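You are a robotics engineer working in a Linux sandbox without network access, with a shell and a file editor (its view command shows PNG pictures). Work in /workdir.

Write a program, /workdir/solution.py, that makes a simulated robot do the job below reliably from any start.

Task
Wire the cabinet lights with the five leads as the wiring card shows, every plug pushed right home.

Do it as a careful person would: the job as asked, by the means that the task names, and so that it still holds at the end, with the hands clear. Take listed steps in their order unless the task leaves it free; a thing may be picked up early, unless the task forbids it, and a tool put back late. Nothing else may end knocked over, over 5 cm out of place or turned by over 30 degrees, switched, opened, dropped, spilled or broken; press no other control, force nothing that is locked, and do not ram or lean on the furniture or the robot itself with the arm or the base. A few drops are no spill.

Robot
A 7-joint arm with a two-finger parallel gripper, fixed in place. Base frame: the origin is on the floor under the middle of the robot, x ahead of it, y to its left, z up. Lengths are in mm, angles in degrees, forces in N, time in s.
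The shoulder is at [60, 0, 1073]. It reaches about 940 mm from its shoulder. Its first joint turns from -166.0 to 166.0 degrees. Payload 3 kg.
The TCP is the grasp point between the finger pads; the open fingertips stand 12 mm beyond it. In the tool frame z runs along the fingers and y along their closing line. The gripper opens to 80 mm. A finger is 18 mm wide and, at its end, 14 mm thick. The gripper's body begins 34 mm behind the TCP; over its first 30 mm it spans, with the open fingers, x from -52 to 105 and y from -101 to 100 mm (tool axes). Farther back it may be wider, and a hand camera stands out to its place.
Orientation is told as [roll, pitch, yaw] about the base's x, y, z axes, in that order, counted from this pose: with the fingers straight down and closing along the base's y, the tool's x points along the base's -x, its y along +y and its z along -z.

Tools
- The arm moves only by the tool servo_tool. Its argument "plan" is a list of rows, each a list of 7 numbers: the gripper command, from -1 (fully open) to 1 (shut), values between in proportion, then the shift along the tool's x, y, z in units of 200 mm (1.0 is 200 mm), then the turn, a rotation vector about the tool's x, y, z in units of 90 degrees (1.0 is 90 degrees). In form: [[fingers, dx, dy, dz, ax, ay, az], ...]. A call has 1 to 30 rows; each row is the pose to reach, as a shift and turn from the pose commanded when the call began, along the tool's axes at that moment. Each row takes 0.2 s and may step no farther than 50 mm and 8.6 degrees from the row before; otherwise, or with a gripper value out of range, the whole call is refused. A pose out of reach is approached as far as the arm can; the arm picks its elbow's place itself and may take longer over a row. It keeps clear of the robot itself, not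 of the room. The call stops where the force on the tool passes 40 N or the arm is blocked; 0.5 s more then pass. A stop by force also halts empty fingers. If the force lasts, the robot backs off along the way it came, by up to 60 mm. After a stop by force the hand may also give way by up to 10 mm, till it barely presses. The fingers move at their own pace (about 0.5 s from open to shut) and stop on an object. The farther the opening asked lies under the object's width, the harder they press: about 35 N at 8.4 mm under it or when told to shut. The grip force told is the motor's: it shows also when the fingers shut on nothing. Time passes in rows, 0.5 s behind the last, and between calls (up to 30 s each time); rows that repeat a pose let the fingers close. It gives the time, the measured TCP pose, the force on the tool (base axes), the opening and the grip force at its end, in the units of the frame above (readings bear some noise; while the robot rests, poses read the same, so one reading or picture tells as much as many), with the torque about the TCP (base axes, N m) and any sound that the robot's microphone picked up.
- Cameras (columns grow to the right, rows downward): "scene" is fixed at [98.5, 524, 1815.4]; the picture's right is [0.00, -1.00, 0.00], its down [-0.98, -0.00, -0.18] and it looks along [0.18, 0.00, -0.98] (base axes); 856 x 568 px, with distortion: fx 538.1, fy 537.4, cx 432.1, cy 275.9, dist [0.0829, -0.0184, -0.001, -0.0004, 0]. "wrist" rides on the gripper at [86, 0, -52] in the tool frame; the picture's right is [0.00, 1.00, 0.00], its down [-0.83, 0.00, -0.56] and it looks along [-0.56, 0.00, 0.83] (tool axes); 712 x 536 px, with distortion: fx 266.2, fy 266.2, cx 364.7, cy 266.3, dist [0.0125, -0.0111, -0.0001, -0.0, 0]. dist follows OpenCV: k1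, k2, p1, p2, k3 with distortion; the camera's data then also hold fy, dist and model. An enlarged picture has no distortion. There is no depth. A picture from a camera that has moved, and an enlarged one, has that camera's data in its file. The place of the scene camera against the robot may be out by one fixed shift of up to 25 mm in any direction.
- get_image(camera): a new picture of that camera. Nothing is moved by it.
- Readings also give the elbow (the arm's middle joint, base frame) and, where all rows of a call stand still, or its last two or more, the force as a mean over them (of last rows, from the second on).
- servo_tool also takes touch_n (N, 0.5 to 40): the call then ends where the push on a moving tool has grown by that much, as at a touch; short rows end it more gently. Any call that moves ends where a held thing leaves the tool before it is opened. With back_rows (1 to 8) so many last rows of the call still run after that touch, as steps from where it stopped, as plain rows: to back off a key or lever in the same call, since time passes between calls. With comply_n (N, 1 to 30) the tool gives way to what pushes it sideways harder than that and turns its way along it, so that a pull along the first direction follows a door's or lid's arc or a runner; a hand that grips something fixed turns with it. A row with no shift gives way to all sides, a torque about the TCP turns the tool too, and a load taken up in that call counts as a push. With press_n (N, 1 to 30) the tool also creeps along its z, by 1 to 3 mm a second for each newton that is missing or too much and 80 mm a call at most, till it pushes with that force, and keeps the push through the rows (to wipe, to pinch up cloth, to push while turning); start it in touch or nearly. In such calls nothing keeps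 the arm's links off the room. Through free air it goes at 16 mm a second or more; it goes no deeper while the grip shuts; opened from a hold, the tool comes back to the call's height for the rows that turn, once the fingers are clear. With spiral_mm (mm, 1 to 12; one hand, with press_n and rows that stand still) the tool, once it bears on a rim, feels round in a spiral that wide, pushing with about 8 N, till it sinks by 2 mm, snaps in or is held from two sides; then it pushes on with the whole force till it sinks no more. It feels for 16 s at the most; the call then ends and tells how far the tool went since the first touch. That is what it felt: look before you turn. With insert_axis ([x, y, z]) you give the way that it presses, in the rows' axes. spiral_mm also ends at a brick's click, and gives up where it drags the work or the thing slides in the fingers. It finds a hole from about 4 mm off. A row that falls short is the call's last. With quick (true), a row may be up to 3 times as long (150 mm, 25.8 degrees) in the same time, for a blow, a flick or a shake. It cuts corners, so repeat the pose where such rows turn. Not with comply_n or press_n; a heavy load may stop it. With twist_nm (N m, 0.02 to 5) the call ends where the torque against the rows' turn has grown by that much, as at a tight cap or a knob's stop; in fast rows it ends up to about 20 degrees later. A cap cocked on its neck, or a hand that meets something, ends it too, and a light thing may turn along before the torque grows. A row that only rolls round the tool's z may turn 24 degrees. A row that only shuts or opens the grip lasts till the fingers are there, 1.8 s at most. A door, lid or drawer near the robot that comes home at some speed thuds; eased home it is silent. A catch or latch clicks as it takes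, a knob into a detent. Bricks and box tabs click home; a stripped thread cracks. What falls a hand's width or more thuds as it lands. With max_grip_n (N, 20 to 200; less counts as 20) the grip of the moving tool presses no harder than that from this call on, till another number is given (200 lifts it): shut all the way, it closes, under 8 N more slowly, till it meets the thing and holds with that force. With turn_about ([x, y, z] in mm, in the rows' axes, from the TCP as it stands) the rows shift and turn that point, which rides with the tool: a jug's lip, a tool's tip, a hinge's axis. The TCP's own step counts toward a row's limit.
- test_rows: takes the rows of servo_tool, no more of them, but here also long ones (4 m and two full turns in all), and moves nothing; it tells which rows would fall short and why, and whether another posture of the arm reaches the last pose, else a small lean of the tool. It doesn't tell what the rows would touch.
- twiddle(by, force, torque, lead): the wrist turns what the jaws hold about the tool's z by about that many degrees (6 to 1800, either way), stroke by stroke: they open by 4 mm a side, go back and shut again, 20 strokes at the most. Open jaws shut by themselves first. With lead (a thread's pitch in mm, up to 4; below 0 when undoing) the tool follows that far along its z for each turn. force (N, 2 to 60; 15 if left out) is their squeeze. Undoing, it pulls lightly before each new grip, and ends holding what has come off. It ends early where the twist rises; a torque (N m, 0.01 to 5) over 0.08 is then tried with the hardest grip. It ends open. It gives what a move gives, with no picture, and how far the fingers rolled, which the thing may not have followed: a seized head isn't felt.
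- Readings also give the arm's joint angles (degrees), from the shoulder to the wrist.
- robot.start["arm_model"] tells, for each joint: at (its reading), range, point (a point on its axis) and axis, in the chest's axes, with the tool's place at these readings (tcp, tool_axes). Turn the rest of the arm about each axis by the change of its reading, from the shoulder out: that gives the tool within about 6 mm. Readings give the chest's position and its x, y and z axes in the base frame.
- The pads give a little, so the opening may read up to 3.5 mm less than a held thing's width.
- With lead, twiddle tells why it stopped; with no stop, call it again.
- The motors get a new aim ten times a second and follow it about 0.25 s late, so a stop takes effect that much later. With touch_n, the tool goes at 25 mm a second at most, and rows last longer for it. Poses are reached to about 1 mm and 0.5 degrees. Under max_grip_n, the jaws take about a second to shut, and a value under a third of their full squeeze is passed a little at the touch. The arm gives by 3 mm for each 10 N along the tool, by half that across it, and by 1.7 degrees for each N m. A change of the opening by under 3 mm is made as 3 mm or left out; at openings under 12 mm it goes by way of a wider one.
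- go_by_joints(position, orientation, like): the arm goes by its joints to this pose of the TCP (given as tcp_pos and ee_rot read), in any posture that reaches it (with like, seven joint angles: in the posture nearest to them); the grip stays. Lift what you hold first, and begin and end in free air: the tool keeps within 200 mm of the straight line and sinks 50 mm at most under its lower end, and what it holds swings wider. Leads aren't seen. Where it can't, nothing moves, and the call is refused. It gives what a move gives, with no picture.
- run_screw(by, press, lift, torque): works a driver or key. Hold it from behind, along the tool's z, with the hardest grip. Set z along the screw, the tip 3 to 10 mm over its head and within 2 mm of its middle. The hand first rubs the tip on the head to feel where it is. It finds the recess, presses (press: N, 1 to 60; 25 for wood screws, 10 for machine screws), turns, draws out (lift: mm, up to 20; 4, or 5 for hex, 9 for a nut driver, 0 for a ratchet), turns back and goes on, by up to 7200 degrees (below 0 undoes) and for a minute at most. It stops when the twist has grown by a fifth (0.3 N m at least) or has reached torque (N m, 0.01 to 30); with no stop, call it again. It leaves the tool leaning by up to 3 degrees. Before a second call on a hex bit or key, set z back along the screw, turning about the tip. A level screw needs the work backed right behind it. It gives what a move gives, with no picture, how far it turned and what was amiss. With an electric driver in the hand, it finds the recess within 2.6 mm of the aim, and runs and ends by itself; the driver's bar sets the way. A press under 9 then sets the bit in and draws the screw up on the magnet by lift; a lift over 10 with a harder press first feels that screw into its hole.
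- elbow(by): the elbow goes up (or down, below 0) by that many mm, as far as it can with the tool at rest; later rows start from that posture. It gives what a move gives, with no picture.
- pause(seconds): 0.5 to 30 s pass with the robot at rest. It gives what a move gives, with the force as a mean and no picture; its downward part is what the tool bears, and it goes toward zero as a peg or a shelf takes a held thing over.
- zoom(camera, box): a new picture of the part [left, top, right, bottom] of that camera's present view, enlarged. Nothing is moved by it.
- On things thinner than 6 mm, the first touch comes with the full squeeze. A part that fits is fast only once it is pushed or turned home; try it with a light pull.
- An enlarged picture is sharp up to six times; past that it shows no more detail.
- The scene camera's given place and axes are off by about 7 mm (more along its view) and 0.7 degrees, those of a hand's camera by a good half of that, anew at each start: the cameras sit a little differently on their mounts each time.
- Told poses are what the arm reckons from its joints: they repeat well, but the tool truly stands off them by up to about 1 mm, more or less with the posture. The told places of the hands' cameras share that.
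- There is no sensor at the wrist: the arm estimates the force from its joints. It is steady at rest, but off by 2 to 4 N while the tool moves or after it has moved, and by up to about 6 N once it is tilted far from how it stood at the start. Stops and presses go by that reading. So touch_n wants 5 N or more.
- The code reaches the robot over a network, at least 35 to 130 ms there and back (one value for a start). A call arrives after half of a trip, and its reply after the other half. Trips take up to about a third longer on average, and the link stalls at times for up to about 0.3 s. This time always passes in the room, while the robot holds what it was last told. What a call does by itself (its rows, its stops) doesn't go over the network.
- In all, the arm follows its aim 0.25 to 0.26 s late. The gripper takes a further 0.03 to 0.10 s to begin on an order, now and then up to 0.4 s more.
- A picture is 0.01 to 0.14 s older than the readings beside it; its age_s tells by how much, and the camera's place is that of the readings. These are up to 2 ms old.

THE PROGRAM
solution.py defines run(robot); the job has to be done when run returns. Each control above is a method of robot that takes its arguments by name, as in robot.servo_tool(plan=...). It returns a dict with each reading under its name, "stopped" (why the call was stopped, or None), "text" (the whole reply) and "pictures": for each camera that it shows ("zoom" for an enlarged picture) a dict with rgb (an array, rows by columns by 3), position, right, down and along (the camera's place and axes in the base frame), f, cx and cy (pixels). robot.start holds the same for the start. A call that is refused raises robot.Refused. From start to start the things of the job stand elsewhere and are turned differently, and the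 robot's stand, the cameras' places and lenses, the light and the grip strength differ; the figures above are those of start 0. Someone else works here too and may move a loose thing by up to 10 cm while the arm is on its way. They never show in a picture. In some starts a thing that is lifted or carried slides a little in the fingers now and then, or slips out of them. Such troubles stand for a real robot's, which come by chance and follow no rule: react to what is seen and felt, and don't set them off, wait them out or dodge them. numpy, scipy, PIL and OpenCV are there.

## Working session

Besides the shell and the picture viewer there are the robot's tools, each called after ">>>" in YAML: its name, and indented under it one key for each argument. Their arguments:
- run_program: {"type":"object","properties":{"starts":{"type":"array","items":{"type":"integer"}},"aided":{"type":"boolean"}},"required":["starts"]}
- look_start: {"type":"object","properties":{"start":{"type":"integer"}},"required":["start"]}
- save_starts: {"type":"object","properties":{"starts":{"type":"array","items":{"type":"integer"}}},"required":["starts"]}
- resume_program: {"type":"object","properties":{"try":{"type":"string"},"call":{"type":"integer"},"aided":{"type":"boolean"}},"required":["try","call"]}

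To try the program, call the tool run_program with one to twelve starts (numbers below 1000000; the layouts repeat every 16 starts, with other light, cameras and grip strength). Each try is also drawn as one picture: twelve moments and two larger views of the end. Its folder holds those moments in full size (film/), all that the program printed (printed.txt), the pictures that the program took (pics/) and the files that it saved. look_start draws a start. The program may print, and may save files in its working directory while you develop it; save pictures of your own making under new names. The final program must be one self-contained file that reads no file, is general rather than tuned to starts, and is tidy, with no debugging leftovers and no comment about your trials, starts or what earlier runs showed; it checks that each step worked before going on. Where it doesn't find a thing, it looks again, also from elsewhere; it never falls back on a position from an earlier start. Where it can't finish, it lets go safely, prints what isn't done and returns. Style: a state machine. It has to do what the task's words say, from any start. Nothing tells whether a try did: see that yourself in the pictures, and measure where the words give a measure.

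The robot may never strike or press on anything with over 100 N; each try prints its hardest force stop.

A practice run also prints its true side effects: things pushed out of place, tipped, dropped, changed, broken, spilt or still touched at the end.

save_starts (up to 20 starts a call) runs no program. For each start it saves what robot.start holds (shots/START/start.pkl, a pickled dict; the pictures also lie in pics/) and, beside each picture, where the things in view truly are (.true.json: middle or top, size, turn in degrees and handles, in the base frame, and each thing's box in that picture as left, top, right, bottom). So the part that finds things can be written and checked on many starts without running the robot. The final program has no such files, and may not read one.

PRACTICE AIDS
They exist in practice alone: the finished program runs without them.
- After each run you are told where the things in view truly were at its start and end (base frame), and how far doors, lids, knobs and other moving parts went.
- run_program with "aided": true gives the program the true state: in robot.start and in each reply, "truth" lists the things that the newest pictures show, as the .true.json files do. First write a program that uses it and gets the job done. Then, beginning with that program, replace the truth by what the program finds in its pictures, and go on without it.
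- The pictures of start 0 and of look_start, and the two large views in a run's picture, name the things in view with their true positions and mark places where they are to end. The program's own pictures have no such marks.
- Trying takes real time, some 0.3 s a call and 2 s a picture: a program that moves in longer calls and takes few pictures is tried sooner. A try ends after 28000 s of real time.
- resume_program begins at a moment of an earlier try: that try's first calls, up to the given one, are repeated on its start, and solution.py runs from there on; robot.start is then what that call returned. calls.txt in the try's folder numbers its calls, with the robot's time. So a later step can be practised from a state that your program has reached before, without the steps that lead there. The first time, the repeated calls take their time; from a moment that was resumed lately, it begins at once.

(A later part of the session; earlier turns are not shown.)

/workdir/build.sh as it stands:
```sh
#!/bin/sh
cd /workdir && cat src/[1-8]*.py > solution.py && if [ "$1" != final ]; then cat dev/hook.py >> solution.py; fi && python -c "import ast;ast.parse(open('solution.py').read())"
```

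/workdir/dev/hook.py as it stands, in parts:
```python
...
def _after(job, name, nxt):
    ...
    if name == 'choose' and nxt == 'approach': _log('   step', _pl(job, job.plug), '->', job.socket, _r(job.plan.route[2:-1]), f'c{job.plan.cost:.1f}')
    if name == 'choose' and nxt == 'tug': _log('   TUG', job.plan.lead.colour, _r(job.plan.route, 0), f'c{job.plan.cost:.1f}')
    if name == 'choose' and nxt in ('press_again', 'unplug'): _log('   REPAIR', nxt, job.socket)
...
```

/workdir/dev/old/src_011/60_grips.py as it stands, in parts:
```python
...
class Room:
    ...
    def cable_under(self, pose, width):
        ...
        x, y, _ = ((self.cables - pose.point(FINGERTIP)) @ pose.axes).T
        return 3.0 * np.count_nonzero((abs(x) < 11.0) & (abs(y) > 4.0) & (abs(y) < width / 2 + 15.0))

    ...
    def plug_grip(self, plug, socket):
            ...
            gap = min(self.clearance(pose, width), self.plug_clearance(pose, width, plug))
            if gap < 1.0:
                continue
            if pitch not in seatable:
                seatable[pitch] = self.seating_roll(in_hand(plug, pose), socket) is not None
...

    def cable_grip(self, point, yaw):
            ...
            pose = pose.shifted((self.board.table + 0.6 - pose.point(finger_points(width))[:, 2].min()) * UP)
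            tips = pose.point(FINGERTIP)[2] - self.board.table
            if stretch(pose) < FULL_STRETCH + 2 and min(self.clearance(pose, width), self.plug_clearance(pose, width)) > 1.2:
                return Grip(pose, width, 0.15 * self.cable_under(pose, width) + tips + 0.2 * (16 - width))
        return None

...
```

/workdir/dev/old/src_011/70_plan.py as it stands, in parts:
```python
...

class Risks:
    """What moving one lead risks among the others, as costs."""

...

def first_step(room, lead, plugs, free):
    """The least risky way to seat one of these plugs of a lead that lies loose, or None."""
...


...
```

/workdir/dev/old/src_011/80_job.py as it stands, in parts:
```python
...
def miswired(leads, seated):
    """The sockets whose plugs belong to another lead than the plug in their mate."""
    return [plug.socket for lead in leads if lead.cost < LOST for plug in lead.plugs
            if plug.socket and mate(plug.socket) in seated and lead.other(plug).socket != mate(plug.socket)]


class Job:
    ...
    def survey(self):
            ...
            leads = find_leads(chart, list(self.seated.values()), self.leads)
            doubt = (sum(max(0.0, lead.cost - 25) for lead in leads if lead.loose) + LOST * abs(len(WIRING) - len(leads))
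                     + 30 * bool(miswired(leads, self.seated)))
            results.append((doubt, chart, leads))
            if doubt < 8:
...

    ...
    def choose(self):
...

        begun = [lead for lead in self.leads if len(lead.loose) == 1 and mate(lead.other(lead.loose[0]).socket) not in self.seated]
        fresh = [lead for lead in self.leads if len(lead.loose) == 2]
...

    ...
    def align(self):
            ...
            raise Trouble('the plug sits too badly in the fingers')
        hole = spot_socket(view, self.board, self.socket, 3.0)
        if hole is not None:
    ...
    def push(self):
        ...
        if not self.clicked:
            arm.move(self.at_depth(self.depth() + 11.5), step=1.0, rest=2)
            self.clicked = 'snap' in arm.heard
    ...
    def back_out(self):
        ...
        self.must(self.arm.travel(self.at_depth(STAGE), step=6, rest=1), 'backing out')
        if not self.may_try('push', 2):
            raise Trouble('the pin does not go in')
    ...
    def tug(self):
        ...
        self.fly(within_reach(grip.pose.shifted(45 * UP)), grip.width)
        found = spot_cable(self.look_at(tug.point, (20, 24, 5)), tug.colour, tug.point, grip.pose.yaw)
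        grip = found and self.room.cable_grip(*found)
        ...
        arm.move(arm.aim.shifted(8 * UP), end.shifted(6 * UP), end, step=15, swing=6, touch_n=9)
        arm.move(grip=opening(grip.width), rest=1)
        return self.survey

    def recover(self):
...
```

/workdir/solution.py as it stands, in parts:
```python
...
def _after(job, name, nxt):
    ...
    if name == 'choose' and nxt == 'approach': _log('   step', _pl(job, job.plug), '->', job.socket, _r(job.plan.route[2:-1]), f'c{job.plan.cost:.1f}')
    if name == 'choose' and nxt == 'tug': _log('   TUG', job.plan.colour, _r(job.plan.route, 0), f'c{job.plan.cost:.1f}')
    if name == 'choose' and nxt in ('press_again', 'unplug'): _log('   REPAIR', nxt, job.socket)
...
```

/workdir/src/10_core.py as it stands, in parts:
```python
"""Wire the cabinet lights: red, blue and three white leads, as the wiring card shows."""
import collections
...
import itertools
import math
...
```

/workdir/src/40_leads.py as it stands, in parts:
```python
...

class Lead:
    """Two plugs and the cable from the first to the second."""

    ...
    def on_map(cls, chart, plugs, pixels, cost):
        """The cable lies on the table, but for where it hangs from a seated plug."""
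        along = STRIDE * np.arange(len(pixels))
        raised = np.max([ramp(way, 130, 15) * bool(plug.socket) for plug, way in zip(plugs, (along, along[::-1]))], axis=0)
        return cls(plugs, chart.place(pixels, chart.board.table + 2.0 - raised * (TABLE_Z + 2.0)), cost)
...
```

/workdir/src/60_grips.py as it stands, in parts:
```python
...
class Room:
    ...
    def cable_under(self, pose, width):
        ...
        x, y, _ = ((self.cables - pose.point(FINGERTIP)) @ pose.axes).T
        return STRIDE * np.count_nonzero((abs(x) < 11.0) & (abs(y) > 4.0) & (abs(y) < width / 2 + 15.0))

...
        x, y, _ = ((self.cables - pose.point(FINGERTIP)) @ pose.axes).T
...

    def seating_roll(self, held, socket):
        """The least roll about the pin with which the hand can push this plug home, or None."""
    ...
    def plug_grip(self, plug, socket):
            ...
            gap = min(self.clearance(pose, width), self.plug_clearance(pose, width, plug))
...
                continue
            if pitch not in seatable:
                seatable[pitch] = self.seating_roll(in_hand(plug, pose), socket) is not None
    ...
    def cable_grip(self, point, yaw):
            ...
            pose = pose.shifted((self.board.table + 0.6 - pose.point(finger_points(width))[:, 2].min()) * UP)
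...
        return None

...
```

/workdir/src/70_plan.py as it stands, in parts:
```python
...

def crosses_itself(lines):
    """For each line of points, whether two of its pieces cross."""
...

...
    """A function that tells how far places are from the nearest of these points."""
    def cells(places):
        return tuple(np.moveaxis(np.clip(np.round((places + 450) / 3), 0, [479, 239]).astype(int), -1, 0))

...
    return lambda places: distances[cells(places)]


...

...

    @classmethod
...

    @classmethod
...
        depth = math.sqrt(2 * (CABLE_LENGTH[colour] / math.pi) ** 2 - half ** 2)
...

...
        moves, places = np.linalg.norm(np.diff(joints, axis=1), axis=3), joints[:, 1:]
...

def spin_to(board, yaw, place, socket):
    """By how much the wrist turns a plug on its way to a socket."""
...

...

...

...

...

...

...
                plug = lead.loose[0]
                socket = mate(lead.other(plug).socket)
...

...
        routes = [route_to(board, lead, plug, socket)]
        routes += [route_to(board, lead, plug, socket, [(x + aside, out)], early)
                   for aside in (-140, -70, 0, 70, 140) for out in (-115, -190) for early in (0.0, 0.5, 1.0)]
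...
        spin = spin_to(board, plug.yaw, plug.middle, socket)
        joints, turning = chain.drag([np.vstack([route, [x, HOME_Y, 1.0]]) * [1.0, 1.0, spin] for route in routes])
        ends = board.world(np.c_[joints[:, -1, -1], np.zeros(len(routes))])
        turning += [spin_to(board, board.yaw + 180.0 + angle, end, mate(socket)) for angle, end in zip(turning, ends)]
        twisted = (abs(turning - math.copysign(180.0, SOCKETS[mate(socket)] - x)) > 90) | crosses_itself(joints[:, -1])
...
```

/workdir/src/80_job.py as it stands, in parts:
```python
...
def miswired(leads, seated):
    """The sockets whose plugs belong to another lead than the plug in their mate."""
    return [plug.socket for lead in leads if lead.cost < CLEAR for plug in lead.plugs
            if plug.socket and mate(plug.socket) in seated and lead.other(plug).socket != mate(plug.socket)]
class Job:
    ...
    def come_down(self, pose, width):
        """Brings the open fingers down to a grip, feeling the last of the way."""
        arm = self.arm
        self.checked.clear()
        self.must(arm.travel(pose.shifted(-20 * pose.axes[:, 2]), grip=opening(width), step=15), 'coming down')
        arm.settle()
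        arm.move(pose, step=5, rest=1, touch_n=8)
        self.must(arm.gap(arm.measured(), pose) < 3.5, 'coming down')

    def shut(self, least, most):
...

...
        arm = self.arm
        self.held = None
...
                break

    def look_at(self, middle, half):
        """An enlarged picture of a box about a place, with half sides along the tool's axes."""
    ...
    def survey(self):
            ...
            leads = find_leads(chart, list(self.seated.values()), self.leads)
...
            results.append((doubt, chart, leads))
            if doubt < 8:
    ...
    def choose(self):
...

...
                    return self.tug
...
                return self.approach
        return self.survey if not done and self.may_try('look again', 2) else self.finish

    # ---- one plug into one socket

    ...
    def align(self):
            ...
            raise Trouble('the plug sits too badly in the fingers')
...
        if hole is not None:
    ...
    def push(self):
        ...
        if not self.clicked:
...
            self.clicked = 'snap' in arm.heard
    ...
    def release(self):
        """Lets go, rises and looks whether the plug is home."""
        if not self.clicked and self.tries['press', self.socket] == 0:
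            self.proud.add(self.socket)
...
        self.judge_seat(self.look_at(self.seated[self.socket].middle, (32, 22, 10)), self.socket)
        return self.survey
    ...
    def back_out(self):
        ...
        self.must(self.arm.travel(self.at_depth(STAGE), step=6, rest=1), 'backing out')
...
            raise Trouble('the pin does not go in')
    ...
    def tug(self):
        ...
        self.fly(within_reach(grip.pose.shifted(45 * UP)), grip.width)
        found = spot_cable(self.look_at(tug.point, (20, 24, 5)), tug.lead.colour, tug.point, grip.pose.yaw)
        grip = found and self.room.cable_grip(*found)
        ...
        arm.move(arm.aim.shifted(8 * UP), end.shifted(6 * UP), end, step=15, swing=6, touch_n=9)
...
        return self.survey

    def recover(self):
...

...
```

```bash
cd /workdir && python3 - <<'EOF'
p='src/60_grips.py'; s=open(p).read()
s=s.replace('''    def seating_roll(self, held, socket):''','''    def cable_over(self, pose, width):
        """Whether a cable hangs where the fingers come down, so that they would jam it."""
        x, y, _ = ((self.cables - pose.point(FINGERTIP)) @ pose.axes).T
        return np.any((abs(x) < 13.0) & (abs(y) < width / 2 + 18.0) & (self.cables[:, 2] > self.board.table + 8.0))

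    def seating_roll(self, held, socket):''')
s=s.replace('''            if gap < 1.0:
                continue
''','''            if gap < 1.0 or self.cable_over(pose, width):
                continue
''')
s=s.replace('''            tips = pose.point(FINGERTIP)[2] - self.board.table
            if stretch(pose) < FULL_STRETCH + 2 and min(self.clearance(pose, width), self.plug_clearance(pose, width)) > 1.2:
                return Grip(pose, width, 0.15 * self.cable_under(pose, width) + tips + 0.2 * (16 - width))
''','''            gap = min(self.clearance(pose, width), self.plug_clearance(pose, width))
            if stretch(pose) < FULL_STRETCH + 2 and gap > 1.2 and not self.cable_over(pose, width):
                above = pose.point(FINGERTIP)[2] - self.board.table
                return Grip(pose, width, 0.4 * self.cable_under(pose, width) + above + 0.2 * (16 - width))
''')
s=s.replace("return 3.0 * np.count_nonzero((abs(x) < 11.0)","return STRIDE * np.count_nonzero((abs(x) < 11.0)")
open(p,'w').write(s)

p='src/70_plan.py'; s=open(p).read()
head=s[:s.index("class Risks:")]
mid=s[s.index("def spin_to("):s.index("def first_step(")]
a='''def distance_to(points):
    """A function that tells how far places are from the nearest of these points."""
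    def cells(places):
        return tuple(np.moveaxis(np.clip(np.round((places + 450) / 3), 0, [479, 239]).astype(int), -1, 0))

    free = np.ones((480, 240), np.uint8)
    free[0, 0] = 0
    free[cells(np.reshape(points, (-1, 2)))] = 0
    distances = 3 * cv2.distanceTransform(free, cv2.DIST_L2, cv2.DIST_MASK_PRECISE)
    return lambda places: distances[cells(places)]


class Obstacle:
    """A lead as it lies, or as it will hang once it is wired."""

    def __init__(self, cable, plugs, hangs):
        self.cable, self.plugs, self.hangs = cable, plugs, hangs
        self.from_cable, self.from_plugs = distance_to(cable), distance_to(plugs)

    @classmethod
    def lying(cls, board, lead):
        plugs = [plug.point([TAIL, TAIL / 2, 0 * TAIL, PIN_TIP / 2, PIN_TIP]) for plug in lead.loose if plug.score]
        return cls(board.local(lead.cable)[:, :2], board.local(np.reshape(plugs, (-1, 3)))[:, :2], len(lead.loose) < 2)

    @classmethod
    def wired(cls, colour, *sockets):
        left, right = sorted(SOCKETS[name] for name in sockets)
        half, angles = (right - left) / 2, np.linspace(0, np.pi, 100)
        depth = math.sqrt(2 * (CABLE_LENGTH[colour] / math.pi) ** 2 - half ** 2)
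        arc = np.c_[left + half * (1 - np.cos(angles)), HOME_Y - depth * np.sin(angles)]
        return cls(spread_evenly([(left, 0), *arc, (right, 0)], 130), np.zeros((0, 2)), True)

    def risk(self, joints):
        """For each route, the cost of ploughing into this lead and of the plug's ending beside it."""
        moves, places = np.linalg.norm(np.diff(joints, axis=1), axis=3), joints[:, 1:]
        plugs, cable = self.from_plugs(places), self.from_cable(places)
        nearest = np.minimum(plugs - 5, cable)
        by_cable, by_plug, beside = (0.0015, 0.05, 7.0) if self.hangs else (0.004, 0.02, 2.0)
        return (by_cable * (ramp(nearest, 10, 4) * moves)[:, :, 4:-2].sum((1, 2))
                + by_plug * (ramp(nearest, 18, 8) * moves)[:, :, -2:].sum((1, 2))
                + 6 * ramp(plugs[:, -1, -1], 50, 20) + beside * ramp(cable[:, -1, -1], 38, 12))

    def cover(self, cable, plugs):
        """How badly this lead hangs over a loose one's cable and plugs, from 0 to 1."""
        return self.hangs * np.maximum(ramp(self.from_cable(cable).min(-1), 16, 4),
                                       ramp(self.from_cable(plugs).min(-1, initial=99), 34, 14))


def table_risk(board, joints, boxes):
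    """For each route, the cost of the plug's nearing the table's edge, or ending where the fingers can't get at it."""
    middle = joints[:, -1, -1]
    away = np.linalg.norm((board.world(np.c_[middle, np.zeros(len(middle))]) - SHOULDER)[:, :2], axis=1)
    return (15 * ramp(joints[:, 1:, -1, 1].min(1), OPEN_Y[0] - 15, OPEN_Y[0] - 40)
            + 3 * ramp(middle[:, 1], OPEN_Y[0] + 20, OPEN_Y[0] - 15)
            + 2 * ramp(joints[:, -1, :, 1].min(1), OPEN_Y[0] - 30, OPEN_Y[0] - 90)
            + 9 * ramp(box_distances(middle, boxes), 55, 20) + 9 * ramp(away, 760, 830))


# A step takes a plug to a socket. It has no route while the fingers can't get at the plug.
Step = collections.namedtuple('Step', 'lead plug socket route cost')
# A tug pinches a lead's cable at a point, where it has the heading yaw, and pulls it along a route.
Tug = collections.namedtuple('Tug', 'lead point yaw route cost')


'''
b='''class Planner:
    """Weighs the steps and tugs that are open as the leads lie now."""

    COVERING = 10.0  # the cost of wiring one lead over a loose one
    NO_GRIP = 7.0    # that of a plug which has first to be pulled into the open

    def __init__(self, room, chart, takeable):
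        self.room, self.board, self.chart, self.takeable = room, room.board, chart, takeable
        self.lying = {lead: Obstacle.lying(self.board, lead) for lead in room.leads}
        self.arcs = {wire: Obstacle.wired(*wire) for wire in WIRING}
        self.fresh = [lead for lead in room.leads if len(lead.loose) == 2]

    def grip(self, plug, socket):
        return self.room.plug_grip(plug, socket) if self.takeable(plug) else None

    def steps(self):
        """The steps, the best first: those that finish a lead, then those that begin one."""
        yield from sorted(self.second_steps(), key=lambda step: step.cost)
        yield from sorted(self.first_steps(), key=lambda step: step.cost)

    def second_steps(self):
        for lead in self.room.leads:
            if len(lead.loose) == 1:
                plug = lead.loose[0]
                socket = mate(lead.other(plug).socket)
                if socket not in self.room.seated:
                    grip = self.grip(plug, socket)
                    yield Step(lead, plug, socket, grip and route_to(self.board, lead, plug, socket), grip.cost if grip else 99.0)

    def routes(self, lead, plug, socket):
        """Routes for a lead's first plug, the lead's joints along them, and their costs on an empty table."""
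        board, x = self.board, SOCKETS[socket]
        routes = [route_to(board, lead, plug, socket)]
        routes += [route_to(board, lead, plug, socket, [(x + aside, out)], early)
                   for aside in (-140, -70, 0, 70, 140) for out in (-115, -190) for early in (0.0, 0.5, 1.0)]
        chain = Chain(board, lead.cable_from(plug), plug.yaw + 180.0, lead.other(plug))
        spin = spin_to(board, plug.yaw, plug.middle, socket)
        joints, turning = chain.drag([np.vstack([route, [x, HOME_Y, 1.0]]) * [1.0, 1.0, spin] for route in routes])
        ends = board.world(np.c_[joints[:, -1, -1], np.zeros(len(routes))])
        turning += [spin_to(board, board.yaw + 180.0 + angle, end, mate(socket)) for angle, end in zip(turning, ends)]
        twisted = (abs(turning - math.copysign(180.0, SOCKETS[mate(socket)] - x)) > 90) | crosses_itself(joints[:, -1])
        crowded = ramp(np.linalg.norm(joints[:, -1, :6] - joints[:, -1, -1:], axis=2).min(1), 50, 20)
        lengths = np.array([np.linalg.norm(np.diff(route[:, :2], axis=0), axis=1).sum() for route in routes])
        return routes, joints, (table_risk(board, joints, self.room.boxes() + [seated_box(socket)])
                                + 7 * twisted + 6 * crowded + 0.006 * lengths)

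    def first_steps(self):
        """For each loose lead the best way to begin with it, costed with the best order for the others."""
        free = [wire for wire in WIRING if not set(wire) & set(self.room.seated)]
        obstacles = {**self.lying, **{wire: self.arcs[wire] for wire in free}}
        ways = collections.defaultdict(list)
        for lead, wire in itertools.product(self.fresh, free):
            for plug, socket in itertools.product(lead.plugs, wire[1:] if wire[0] == lead.colour else ()):
                grip = lead.cost < LOST and self.grip(plug, socket)
                routes, joints, costs = self.routes(lead, plug, socket)
                risks = {key: obstacle.risk(joints) for key, obstacle in obstacles.items() if key is not lead}
                ways[lead, wire].append((plug, socket, grip and routes, costs + (grip.cost if grip else self.NO_GRIP), risks))

        def best_step(lead, wire, leads, wires):
            """When only these leads and wires are left to do."""
            there = [key for key in obstacles if key is not lead
                     and (key in leads if key in self.fresh else key not in wires)]
            rest = leads - {lead}
            later = remaining(rest, wires - {wire}) + self.COVERING * sum(self.cover(self.arcs[wire], other) for other in rest)
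            steps = []
            for plug, socket, routes, costs, risks in ways[lead, wire]:
                costs = costs + sum(risks[key] for key in there)
                steps.append(Step(lead, plug, socket, routes[costs.argmin()] if routes else None, costs.min() + later))
            return min(steps, key=lambda step: step.cost)

        def best_steps(leads, wires):
            for lead in leads:
                steps = [best_step(lead, wire, leads, wires) for wire in wires if wire[0] == lead.colour]
                if steps:
                    yield min(steps, key=lambda step: step.cost)

        @functools.lru_cache(maxsize=None)
        def remaining(leads, wires):
            return min((step.cost for step in best_steps(leads, wires)), default=0.0)

        return best_steps(frozenset(self.fresh), frozenset(free))

    def cover(self, obstacle, lead):
        return float(obstacle.cover(self.lying[lead].cable, self.lying[lead].plugs))

    def hindrances(self, step):
        """The leads to pull away before a step, each with what it is to come clear of and what that is worth."""
        arc = next(arc for wire, arc in self.arcs.items() if step.socket in wire)
        for lead in self.fresh:
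            above = [self.lying[other] for other in self.room.leads if other not in self.fresh] if lead is step.lead else [arc]
            cover = max((self.cover(obstacle, lead) for obstacle in above), default=0.0)
            if cover > 0.6 and (lead is not step.lead or step.route is not None):
                yield lead, above, 1.5 * self.COVERING * cover
        if step.route is None:
            yield step.lead, [], math.inf

    def holds(self, lead, tried):
        """The best places at which to pinch a cable: cost, index and heading. Places already tried cost more."""
        cable, pixels = lead.cable, self.chart.view.project(lead.cable)
        shown = ndimage.map_coordinates(ndimage.maximum_filter(self.chart.leads[lead.colour], 3), pixels.T[::-1], order=1)
        found = []
        for k in range(4, len(cable) - 4, 2):
            yaw = heading(cable[k - 2] - cable[k + 2])
            grip = shown[k - 3:k + 4].mean() > 0.5 and self.room.cable_grip(cable[k], yaw)
            if grip:
                from_plug = min(way for plug, way in zip(lead.plugs, (k, len(cable) - k)) if not plug.socket)
                found.append((grip.cost + 0.03 * from_plug + 3 * sum(np.linalg.norm(cable[k] - point) < 15 for point in tried), k, yaw))
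        holds = []
        for hold in sorted(found):
            if all(abs(hold[1] - other[1]) > 10 for other in holds):
                holds.append(hold)
        return holds[:7]

    def tug(self, lead, above, tried):
        """The least risky way to pull a lead into the open and from under the obstacles above, or None."""
        board, boxes, tugs = self.board, self.room.boxes(), []
        others = [obstacle for other, obstacle in self.lying.items() if other is not lead]
        for cost, k, yaw in self.holds(lead, tried):
            start = board.local(lead.cable[k])[:2]
            halves = list(zip(lead.plugs, (lead.cable[k::-1], lead.cable[k:]), (yaw, yaw + 180.0)))
            ends = np.array([(*(start + (dx, dy)), spin) for dx in range(-150, 151, 30) for dy in range(-180, 121, 30)
                             for spin in (-50, 0, 50) if 25 < math.hypot(dx, dy) < 200])
            fine = (ends[:, 1] > OPEN_Y[0]) & (ends[:, 1] < OPEN_Y[1] + 10)
            for plug, cable, _ in halves:
                if plug.socket:
                    anchor = board.local(plug.point(TAIL))[:2]
                    fine &= np.linalg.norm(ends[:, :2] - anchor, axis=1) < max(0.85 * STRIDE * len(cable), np.linalg.norm(start - anchor))
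            routes = np.array([[(*start, 0.0), end] for end in ends[fine]])
            if not len(routes):
                continue
            passed = start + np.linspace(0.2, 1, 9)[:, None] * (routes[:, 1:, :2] - start)
            costs = (cost + 0.01 * abs(routes[:, 1, 2]) + 0.01 * np.linalg.norm(routes[:, 1, :2] - start, axis=1)
                     + 20 * ramp(box_distances(passed, boxes).min(1), 24, 12)
                     + sum(3 * ramp(np.minimum(other.from_plugs(passed), other.from_cable(passed)), 24, 10).mean(1) for other in others))
            landed = [Chain(board, cable, way, plug).drag(routes, 20)[0] for plug, cable, way in halves if not plug.socket]
            for joints in landed:
                costs += (table_risk(board, joints, boxes) + sum(other.risk(joints) for other in others)) / math.sqrt(len(landed))
            cable = np.concatenate([routes[:, 1:, :2]] + [joints[:, -1] for joints in landed], axis=1)
            plugs = np.stack([joints[:, -1, -1] for joints in landed], axis=1)
            for obstacle in above:
                costs += 1.5 * self.COVERING * obstacle.cover(cable, plugs)
            if len(landed) == 2:
                costs += 6 * ramp(np.linalg.norm(plugs[:, 0] - plugs[:, 1], axis=1), 45, 25)
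            tugs.append(Tug(lead, lead.cable[k], yaw, routes[costs.argmin()], costs.min()))
        return min(tugs, key=lambda tug: tug.cost, default=None)
'''
open(p,'w').write(head+a+mid+b)

p='src/10_core.py'; s=open(p).read()
s=s.replace("import collections\n","import collections\nimport functools\n")
open(p,'w').write(s)

p='src/80_job.py'; s=open(p).read()
old=s[s.index("        begun = [lead for lead"):s.index("    # ---- one plug into one socket")]
new='''        planner = Planner(self.room, self.chart, self.takeable)
        for step in planner.steps():
            for lead, above, worth in planner.hindrances(step):
                kind = ('tug', len(self.seated), lead.colour, len(lead.loose), bool(above))
                self.plan = self.may_try(kind, 2 if above else 6) and planner.tug(lead, above, self.tugged)
                if self.plan and self.plan.cost < worth:
                    return self.tug
            if step.route is not None:
                self.plan, self.plug, self.socket = step, step.plug, step.socket
                return self.approach
        return self.survey if not done and self.may_try('look again', 2) else self.finish

'''
s=s.replace(old,new)
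s=s.replace('''            doubt = (sum(max(0.0, lead.cost - 25) for lead in leads if lead.loose) + LOST * abs(len(WIRING) - len(leads))
                     + 30 * bool(miswired(leads, self.seated)))
''','''            doubt = (sum(max(0.0, lead.cost - CLEAR) for lead in leads if lead.loose)
                     + LOST * (abs(len(WIRING) - len(leads)) + 3 * bool(miswired(leads, self.seated))))
''')
s=s.replace("for lead in leads if lead.cost < LOST for plug in lead.plugs","for lead in leads if lead.cost < CLEAR for plug in lead.plugs")
s=s.replace("tug.colour, tug.point","tug.lead.colour, tug.point")
s=s.replace("hole = spot_socket(view, self.board, self.socket, 3.0)","hole = spot_socket(view, self.board, self.socket, 1.6)")
s=s.replace("arm.move(self.at_depth(self.depth() + 11.5), step=1.0, rest=2)","arm.move(self.at_depth(self.depth() + 12.0), step=1.0, rest=2, touch_n=35)")
s=s.replace("if not self.may_try('push', 2):","if not self.may_try('push', 3):")
s=s.replace('''    def look_at(self, middle, half):''','''    def let_go(self, width):
        """Opens the fingers and draws them up, feeling whether a cable comes along."""
        arm = self.arm
        self.held = None
        clear = within_reach(arm.aim.shifted(-32 * arm.aim.axes[:, 2]))
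        for wider in (0.0, 6.0, 12.0):
            arm.move(grip=opening(width + wider), rest=1)
            if arm.move(clear, step=5, rest=1, touch_n=10):
                break

    def look_at(self, middle, half):''')
s=s.replace('''        arm = self.arm
        self.held = None
        if not self.clicked and self.tries['press', self.socket] == 0:
            self.proud.add(self.socket)
        arm.move(grip=opening(SNUG + 1), rest=1)
        arm.travel(within_reach(arm.aim.shifted(-32 * arm.aim.axes[:, 2])), step=12, rest=1)
''','''        if not self.clicked and self.tries['press', self.socket] == 0:
            self.proud.add(self.socket)
        self.let_go(SNUG + 1)
''')
s=s.replace('''        arm.move(grip=opening(grip.width), rest=1)
        return self.survey
''','''        self.let_go(grip.width)
        return self.survey
''')
s=s.replace('''        if arm.grip == SHUT:
            arm.move(grip=opening(max(SNUG + 1, arm.width + 5)), rest=1)
''','''        if arm.grip == SHUT:
            self.let_go(max(SNUG + 1, arm.width + 5))
''')
open(p,'w').write(s)
p='dev/hook.py'; s=open(p).read()
s=s.replace("job.plan.colour, _r(job.plan.route, 0)","job.plan.lead.colour, _r(job.plan.route, 0)")
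open(p,'w').write(s)
EOF
cd dev && cat > t15.py <<'EOF'
"""planner preview on survey dumps: t15.py run:index ..."""
from lib import *
import multiprocessing as mp
def one(arg):
    r,i=arg.split(':'); f=sorted(glob.glob(f'/workdir/runs/{r}/*_survey.pkl'))[int(i)]
    s=load(f); b=s['board']; ch=Map(s['views'][:2],b,(-300,-310),(860,140),1.0)
    seated={k:seated_plug(b,c,k) for k,c in s['seated'].items()}
    leads=find_leads(ch,list(seated.values()),[]); room=Room(b,seated,leads)
    t=time.time(); pl=Planner(room,ch,lambda p:p.score>0); steps=list(pl.steps()); t1=time.time()-t
    im=draw(ch,leads); px=lambda q: np.round(ch.view.project(b.world(np.c_[np.reshape(q,(-1,2)),np.full(len(np.reshape(q,(-1,2))),TABLE_Z+2)]))).astype(np.int32)
    txt=f"{arg} t{t1:.1f} "+' | '.join(f"{st.lead.colour[0]}{b.local(st.plug.middle)[0]:.0f}>{st.socket} {st.cost:.1f}{'' if st.route is not None else ' NOGRIP'}" for st in steps)
    st=steps[0]
    cv2.polylines(im,[px(next(a for w,a in pl.arcs.items() if st.socket in w).cable)],False,(0,255,255),2)
    if st.route is not None:
        cv2.polylines(im,[px(st.route[:,:2])],False,(0,0,0),2)
        if len(st.lead.loose)==2:
            routes,joints,_=pl.routes(st.lead,st.plug,st.socket); k=[np.array_equal(x,st.route) for x in routes].index(True)
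            cv2.polylines(im,[px(joints[k,-1])],False,(0,255,0),2)
    for lead,above,worth in pl.hindrances(st):
        t=time.time(); tug=pl.tug(lead,above,[])
        txt+=f"\n     hindrance {lead.colour} {b.local(lead.cable)[:,0].mean():.0f} worth {worth:.1f} tug {tug and (np.round(tug.route).tolist(),round(tug.cost,1))} t{time.time()-t:.1f}"
        if tug:
            a,c=px(tug.route[:,:2]); cv2.arrowedLine(im,tuple(a),tuple(c),(0,0,255),2)
            k=int(np.linalg.norm(lead.cable-tug.point,axis=1).argmin())
            for plug,cable,way in zip(lead.plugs,(lead.cable[k::-1],lead.cable[k:]),(tug.yaw,tug.yaw+180)):
                if not plug.socket: cv2.polylines(im,[px(np.vstack([tug.route[1,:2],Chain(b,cable,way,plug).drag([tug.route],20)[0][0,-1]]))],False,(0,128,255),2)
    im=im[60:430,100:1130].copy(); cv2.putText(im,arg,(5,360),0,0.9,(0,255,255),2)
    return txt,im
with mp.Pool(2) as pool: R=pool.map(one,sys.argv[1:])
for t,_ in R: print(t)
cv2.imwrite('a.png',tile([i for _,i in R],3,0.62))
EOF
OMP_NUM_THREADS=1 python3 t15.py 011_start{1,2,3,5,6,9}:0 010_start{4,7,8,13}:0 009_start{0,14}:0
```

```text
011_start1:0 t1.9 w364>splitter B 18.5 | w233>splitter B 22.5 | w640>splitter B 27.4 | b18>splitter IN 32.1 | r-136>dimmer IN 32.6
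     hindrance white 148 worth 11.8 tug ([[216.0, -147.0, 0.0], [156.0, -147.0, 0.0]], np.float64(1.8)) t0.4
011_start2:0 t1.9 w410>splitter A 13.3 | w614>splitter C 16.7 | w170>splitter C 27.3 | b8>splitter IN 27.9 | r-135>driver OUT 37.7
011_start3:0 t1.9 w395>light B 7.1 | w681>splitter B 17.3 | w205>splitter B 18.1 | b11>dimmer OUT 19.1 | r-64>dimmer IN 27.7
011_start5:0 t3.4 w333>splitter B 8.2 | w708>splitter C 18.2 | w148>light A 19.7 | r-121>dimmer IN 21.3 | b78>dimmer OUT 21.9
011_start6:0 t1.9 w324>splitter C 6.0 | w654>splitter C 15.5 | b90>splitter IN 17.6 | w209>light A 18.9 | r-111>dimmer IN 19.6
011_start9:0 t2.8 w476>light C 15.3 | b143>dimmer OUT 25.4 | w206>splitter A 26.1 | r-76>dimmer IN 26.5 | w714>light B 27.5 NOGRIP
010_start4:0 t2.7 w384>splitter C 13.3 | r-106>dimmer IN 14.6 | w259>splitter A 20.6 | b137>dimmer OUT 22.6 | w701>light C 30.3
010_start7:0 t2.1 w410>light B 6.6 | r-107>driver OUT 16.9 | w581>splitter C 17.3 | w189>splitter A 17.3 | b97>dimmer OUT 19.4
010_start8:0 t2.0 w464>light B 14.9 | w231>splitter A 19.0 | b144>splitter IN 25.4 | r-100>dimmer IN 26.1 | w667>splitter B 26.4
     hindrance white 128 worth 9.6 tug ([[185.0, -131.0, 0.0], [215.0, -131.0, 0.0]], np.float64(1.1)) t0.3
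010_start13:0 t2.6 w391>light B 15.9 | w212>light A 26.9 | w675>light C 27.1 NOGRIP | b40>splitter IN 32.6 | r-125>dimmer IN 43.1
009_start0:0 t2.1 w315>light B 6.9 | w700>splitter C 7.1 | w155>splitter B 13.2 | b35>splitter IN 19.5 | r-132>dimmer IN 29.3
009_start14:0 t2.2 w427>light C 18.0 | r-98>dimmer IN 28.2 | w242>light A 29.0 | b3>splitter IN 29.6 | w558>splitter C 30.7
     hindrance white 466 worth 15.0 tug ([[494.0, -135.0, 0.0], [644.0, -135.0, -50.0]], np.float64(2.8)) t0.3
```

View /workdir/dev/a.png

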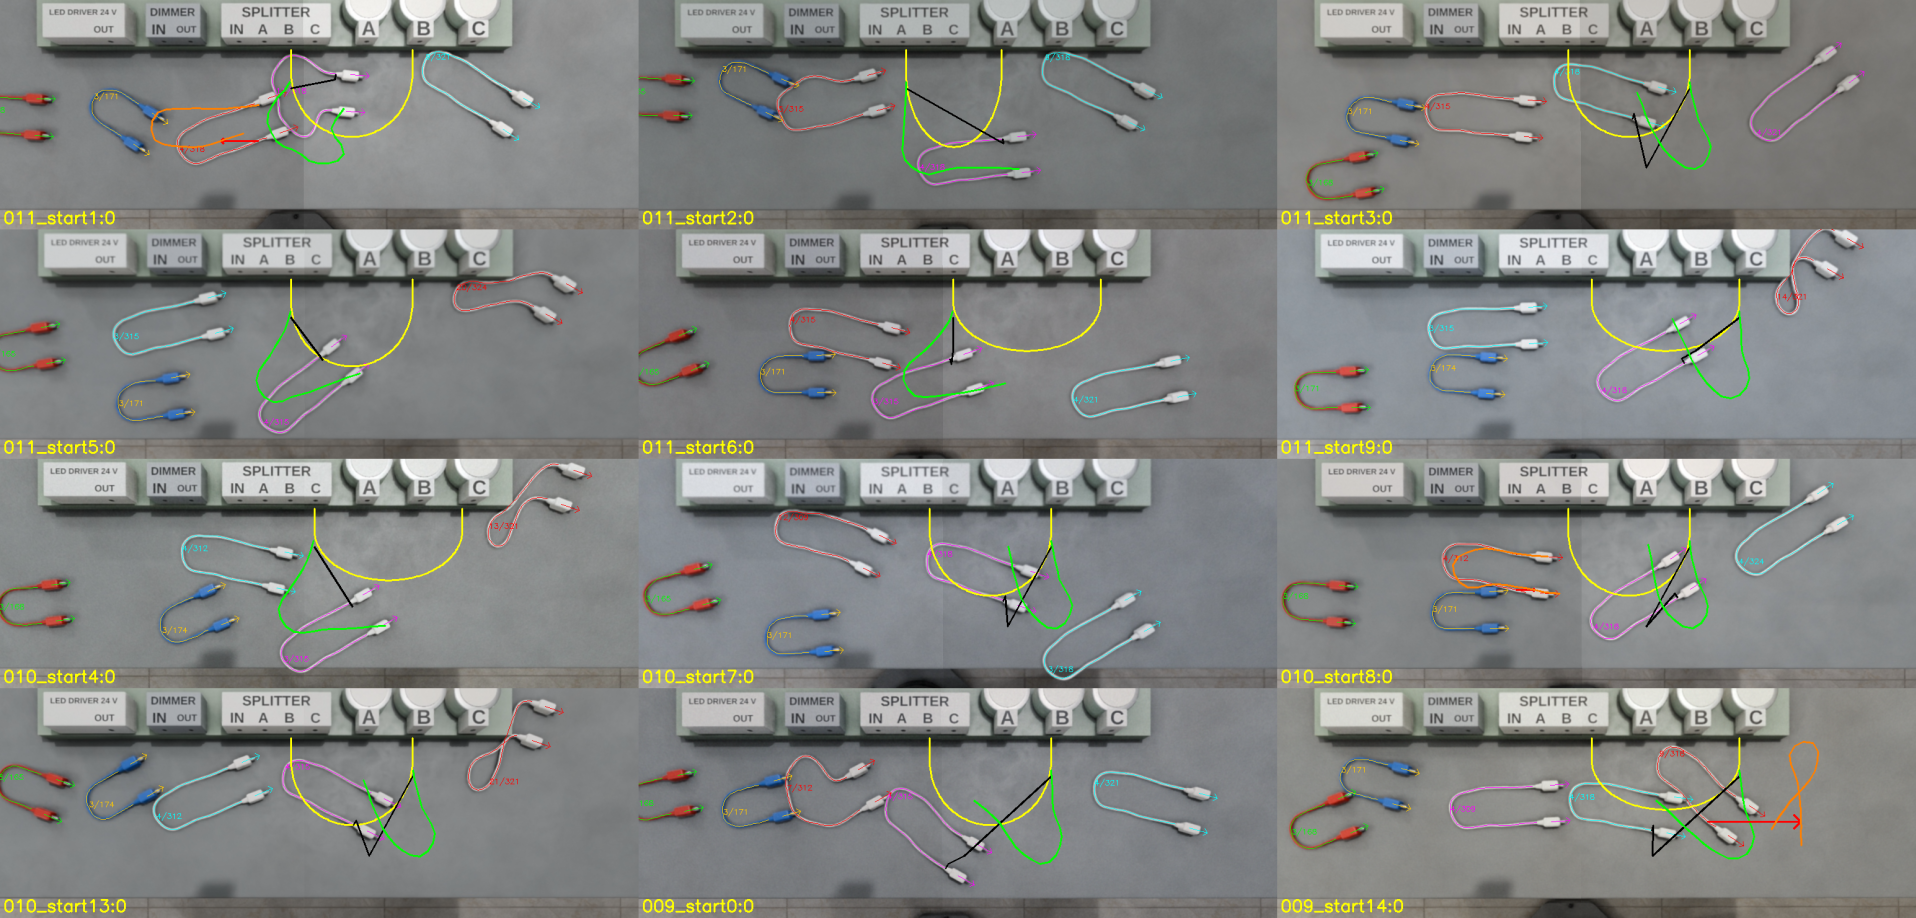

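```bash
cd /workdir/dev && cat > t16.py <<'EOF'
from lib import *
ims=[]
for r,i in [('011_start9',0),('011_start9',8),('010_start13',0),('010_start13',11),('010_start4',0)]:
    s=load(sorted(glob.glob(f'/workdir/runs/{r}/*_survey.pkl'))[i]); b=s['board']
    ch=Map(s['views'][:2],b,(550,-170),(760,100),0.55); im=draw(ch,[])
    big=Map(s['views'][:2],b,(-300,-310),(860,140),1.0)
    for l in find_leads(big,[seated_plug(b,c,k) for k,c in s['seated'].items()],[]):
        if l.colour=='white' and b.local(l.cable)[:,0].mean()>560:
            p=np.round(ch.view.project(l.cable)).astype(int)
            for k,q in enumerate(p[::2]): cv2.circle(im,tuple(q),1,(0,int(255*k/len(p)*2),255-int(255*k/len(p)*2)),-1)
    ims.append(im)
cv2.imwrite('a.png',tile(ims,5,1.0))
EOF
python3 t16.py
```

```text
(no output)
```

View /workdir/dev/a.png

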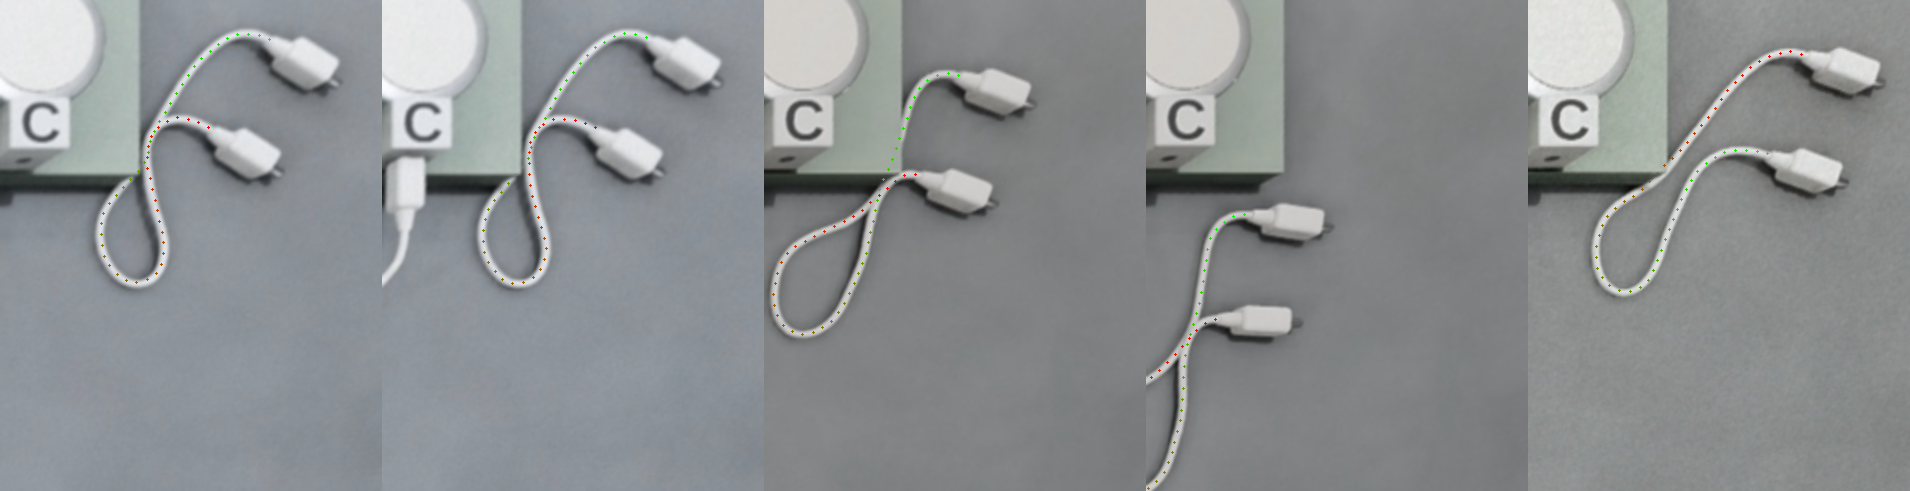

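```bash
cd /workdir && python3 - <<'EOF'
p='src/70_plan.py'; s=open(p).read()
old=s[s.index("def crosses_itself("):s.index("def distance_to(")]
s=s.replace(old,'')
s=s.replace("| crosses_itself(joints[:, -1])","| crossings(joints[:, -1]).any((1, 2))")
old=s[s.index("    def cover(self, cable, plugs):"):s.index("def table_risk(")]
s=s.replace(old,'''    def cover(self, cable, tails, middles):
        """How badly this lead hangs over a loose one's cable or the places for the fingers at its plugs, from 0 to 1."""
        aside = 0.8 * (middles - tails)[..., ::-1] * [-1, 1]
        fingers = np.concatenate([middles - aside, middles, middles + aside], axis=-2)
        return np.maximum(ramp(self.from_cable(cable).min(-1), 16, 4), ramp(self.from_cable(fingers).min(-1), 28, 12))


''')
s=s.replace('''        return float(obstacle.cover(self.lying[lead].cable, self.lying[lead].plugs))
''','''        tails, middles = self.board.local([[plug.point(at) for plug in lead.plugs] for at in (TAIL, 0 * TAIL)])[..., :2]
        return float(obstacle.cover(self.lying[lead].cable, tails, middles))
''')
s=s.replace('''        self.cable, self.plugs, self.hangs = cable, plugs, hangs
''','''        self.cable, self.hangs = cable, hangs
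''')
old=s[s.index("            cable = np.concatenate([routes[:, 1:, :2]]"):s.index("            tugs.append(Tug(")]
s=s.replace(old,'''            if len(landed) == 2:
                line = np.concatenate([landed[0][:, -1, ::-1], routes[:, 1:, :2], landed[1][:, -1]], axis=1)
                costs += 7 * crossings(line).any((1, 2)) + 6 * ramp(np.linalg.norm(line[:, 0] - line[:, -1], axis=1), 45, 25)
                costs += sum(1.5 * self.COVERING * obstacle.cover(line, line[:, [1, -2]], line[:, [0, -1]]) for obstacle in above)
''')
s=s.replace('''        lengths = np.array([np.linalg.norm(np.diff(route[:, :2], axis=0), axis=1).sum() for route in routes])
''','''        lengths = np.array([np.linalg.norm(np.diff(route[:, :2], axis=0), axis=1).sum() for route in routes])
        astray = board.local(lead.cable)[:, 0].mean() - (x + SOCKETS[mate(socket)]) / 2
''')
s=s.replace("+ 7 * twisted + 6 * crowded + 0.006 * lengths)","+ 7 * twisted + 6 * crowded + 0.006 * lengths + (astray / 110) ** 2)")
s=s.replace("if cover > 0.6 and","if cover > 0.65 and")
open(p,'w').write(s)

p='src/40_leads.py'; s=open(p).read()
s=s.replace('''class Lead:
''','''def crossings(lines):
    """For each line of points, which of its pieces cross which later ones."""
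    start, piece = lines[:, :-1], np.diff(lines, axis=1)

    def side(points):
        offset = points[:, None] - start[:, :, None]
        return piece[:, :, None, 0] * offset[..., 1] - piece[:, :, None, 1] * offset[..., 0]

    straddles = side(start) * side(start + piece) < -1e-6
    return np.triu(straddles & straddles.transpose(0, 2, 1), 2)


def uncrossed(way):
    """Where the two legs of a loop meet at a slight angle, they are taken to touch rather than to cross."""
    found = np.argwhere(crossings(way[None])[0])
    if len(found) % 2:
        i, j = found[0]
        if unit(way[i + 1] - way[i]) @ unit(way[j + 1] - way[j]) < -0.6:
            return np.vstack([way[:i + 1], way[j:i:-1], way[j + 1:]])
    return way


class Lead:
''')
s=s.replace('''        along = STRIDE * np.arange(len(pixels))
''','''        if not any(plug.socket for plug in plugs):
            pixels = uncrossed(pixels)
        along = STRIDE * np.arange(len(pixels))
''')
open(p,'w').write(s)
EOF
cd dev; python3 t16.py; cp a.png b.png; OMP_NUM_THREADS=1 python3 t15.py 011_start{1,2,9}:0 010_start{4,8,13}:0 009_start14:0 011_start1:8 011_start9:2 011_start1:13 010_start13:2 011_start2:5
```

```text
011_start1:0 t2.2 w364>splitter B 22.1 | w640>splitter C 31.4 | w251>light A 34.4 | b18>splitter IN 35.7 | r-136>dimmer IN 36.1
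011_start2:0 t2.2 w410>splitter A 27.1 | w614>splitter C 33.5 | b8>splitter IN 41.6 | w185>light A 43.3 | r-135>driver OUT 51.5
011_start9:0 t3.0 w476>light B 27.7 | w206>splitter A 38.1 | b143>dimmer OUT 38.2 | r-76>dimmer IN 38.9 | w683>light C 39.4
010_start4:0 t2.9 w384>splitter C 26.2 | r-106>dimmer IN 27.5 | w259>splitter A 32.4 | b137>dimmer OUT 35.5 | w701>light C 40.4
010_start8:0 t2.2 w464>light B 17.6 | b144>splitter IN 28.1 | w231>splitter A 28.1 | r-100>dimmer IN 28.8 | w667>splitter C 29.4
010_start13:0 t2.9 w391>light B 29.7 | w212>light A 40.8 | w675>splitter C 41.3 NOGRIP | b40>splitter IN 46.5 | r-125>dimmer IN 57.0
009_start14:0 t2.5 w427>light B 28.4 | w558>splitter C 30.8 | r-98>dimmer IN 38.6 | w242>light A 38.7 | b3>splitter IN 40.1
     hindrance white 466 worth 15.0 tug ([[494.0, -135.0, 0.0], [554.0, -135.0, -50.0]], np.float64(1.9)) t0.3
011_start1:8 t0.2 w639>splitter B 5.9
     hindrance white 540 worth 15.0 tug ([[610.0, -59.0, 0.0], [700.0, -89.0, 0.0]], np.float64(1.7)) t0.3
011_start9:2 t1.5 w206>splitter A 28.3 | w715>light B 28.5 NOGRIP | b143>dimmer OUT 37.5 | r-76>dimmer IN 39.1
011_start1:13 t0.3 w558>splitter B 99.0 NOGRIP | w394>splitter C 99.0 NOGRIP
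     hindrance white 447 worth inf tug None t0.1
010_start13:2 t1.3 w676>splitter C 28.2 NOGRIP | w213>light A 28.2 | b41>splitter IN 46.5 | r-125>dimmer IN 55.5
     hindrance white 601 worth inf tug ([[559.0, -75.0, 0.0], [469.0, -195.0, 0.0]], np.float64(3.5)) t0.2
011_start2:5 t0.6 w249>light B 99.0 NOGRIP | b9>splitter IN 10.8 | r-135>driver OUT 23.8
     hindrance white 254 worth inf tug ([[281.0, -163.0, 0.0], [371.0, -193.0, 0.0]], np.float64(4.3)) t0.2
```

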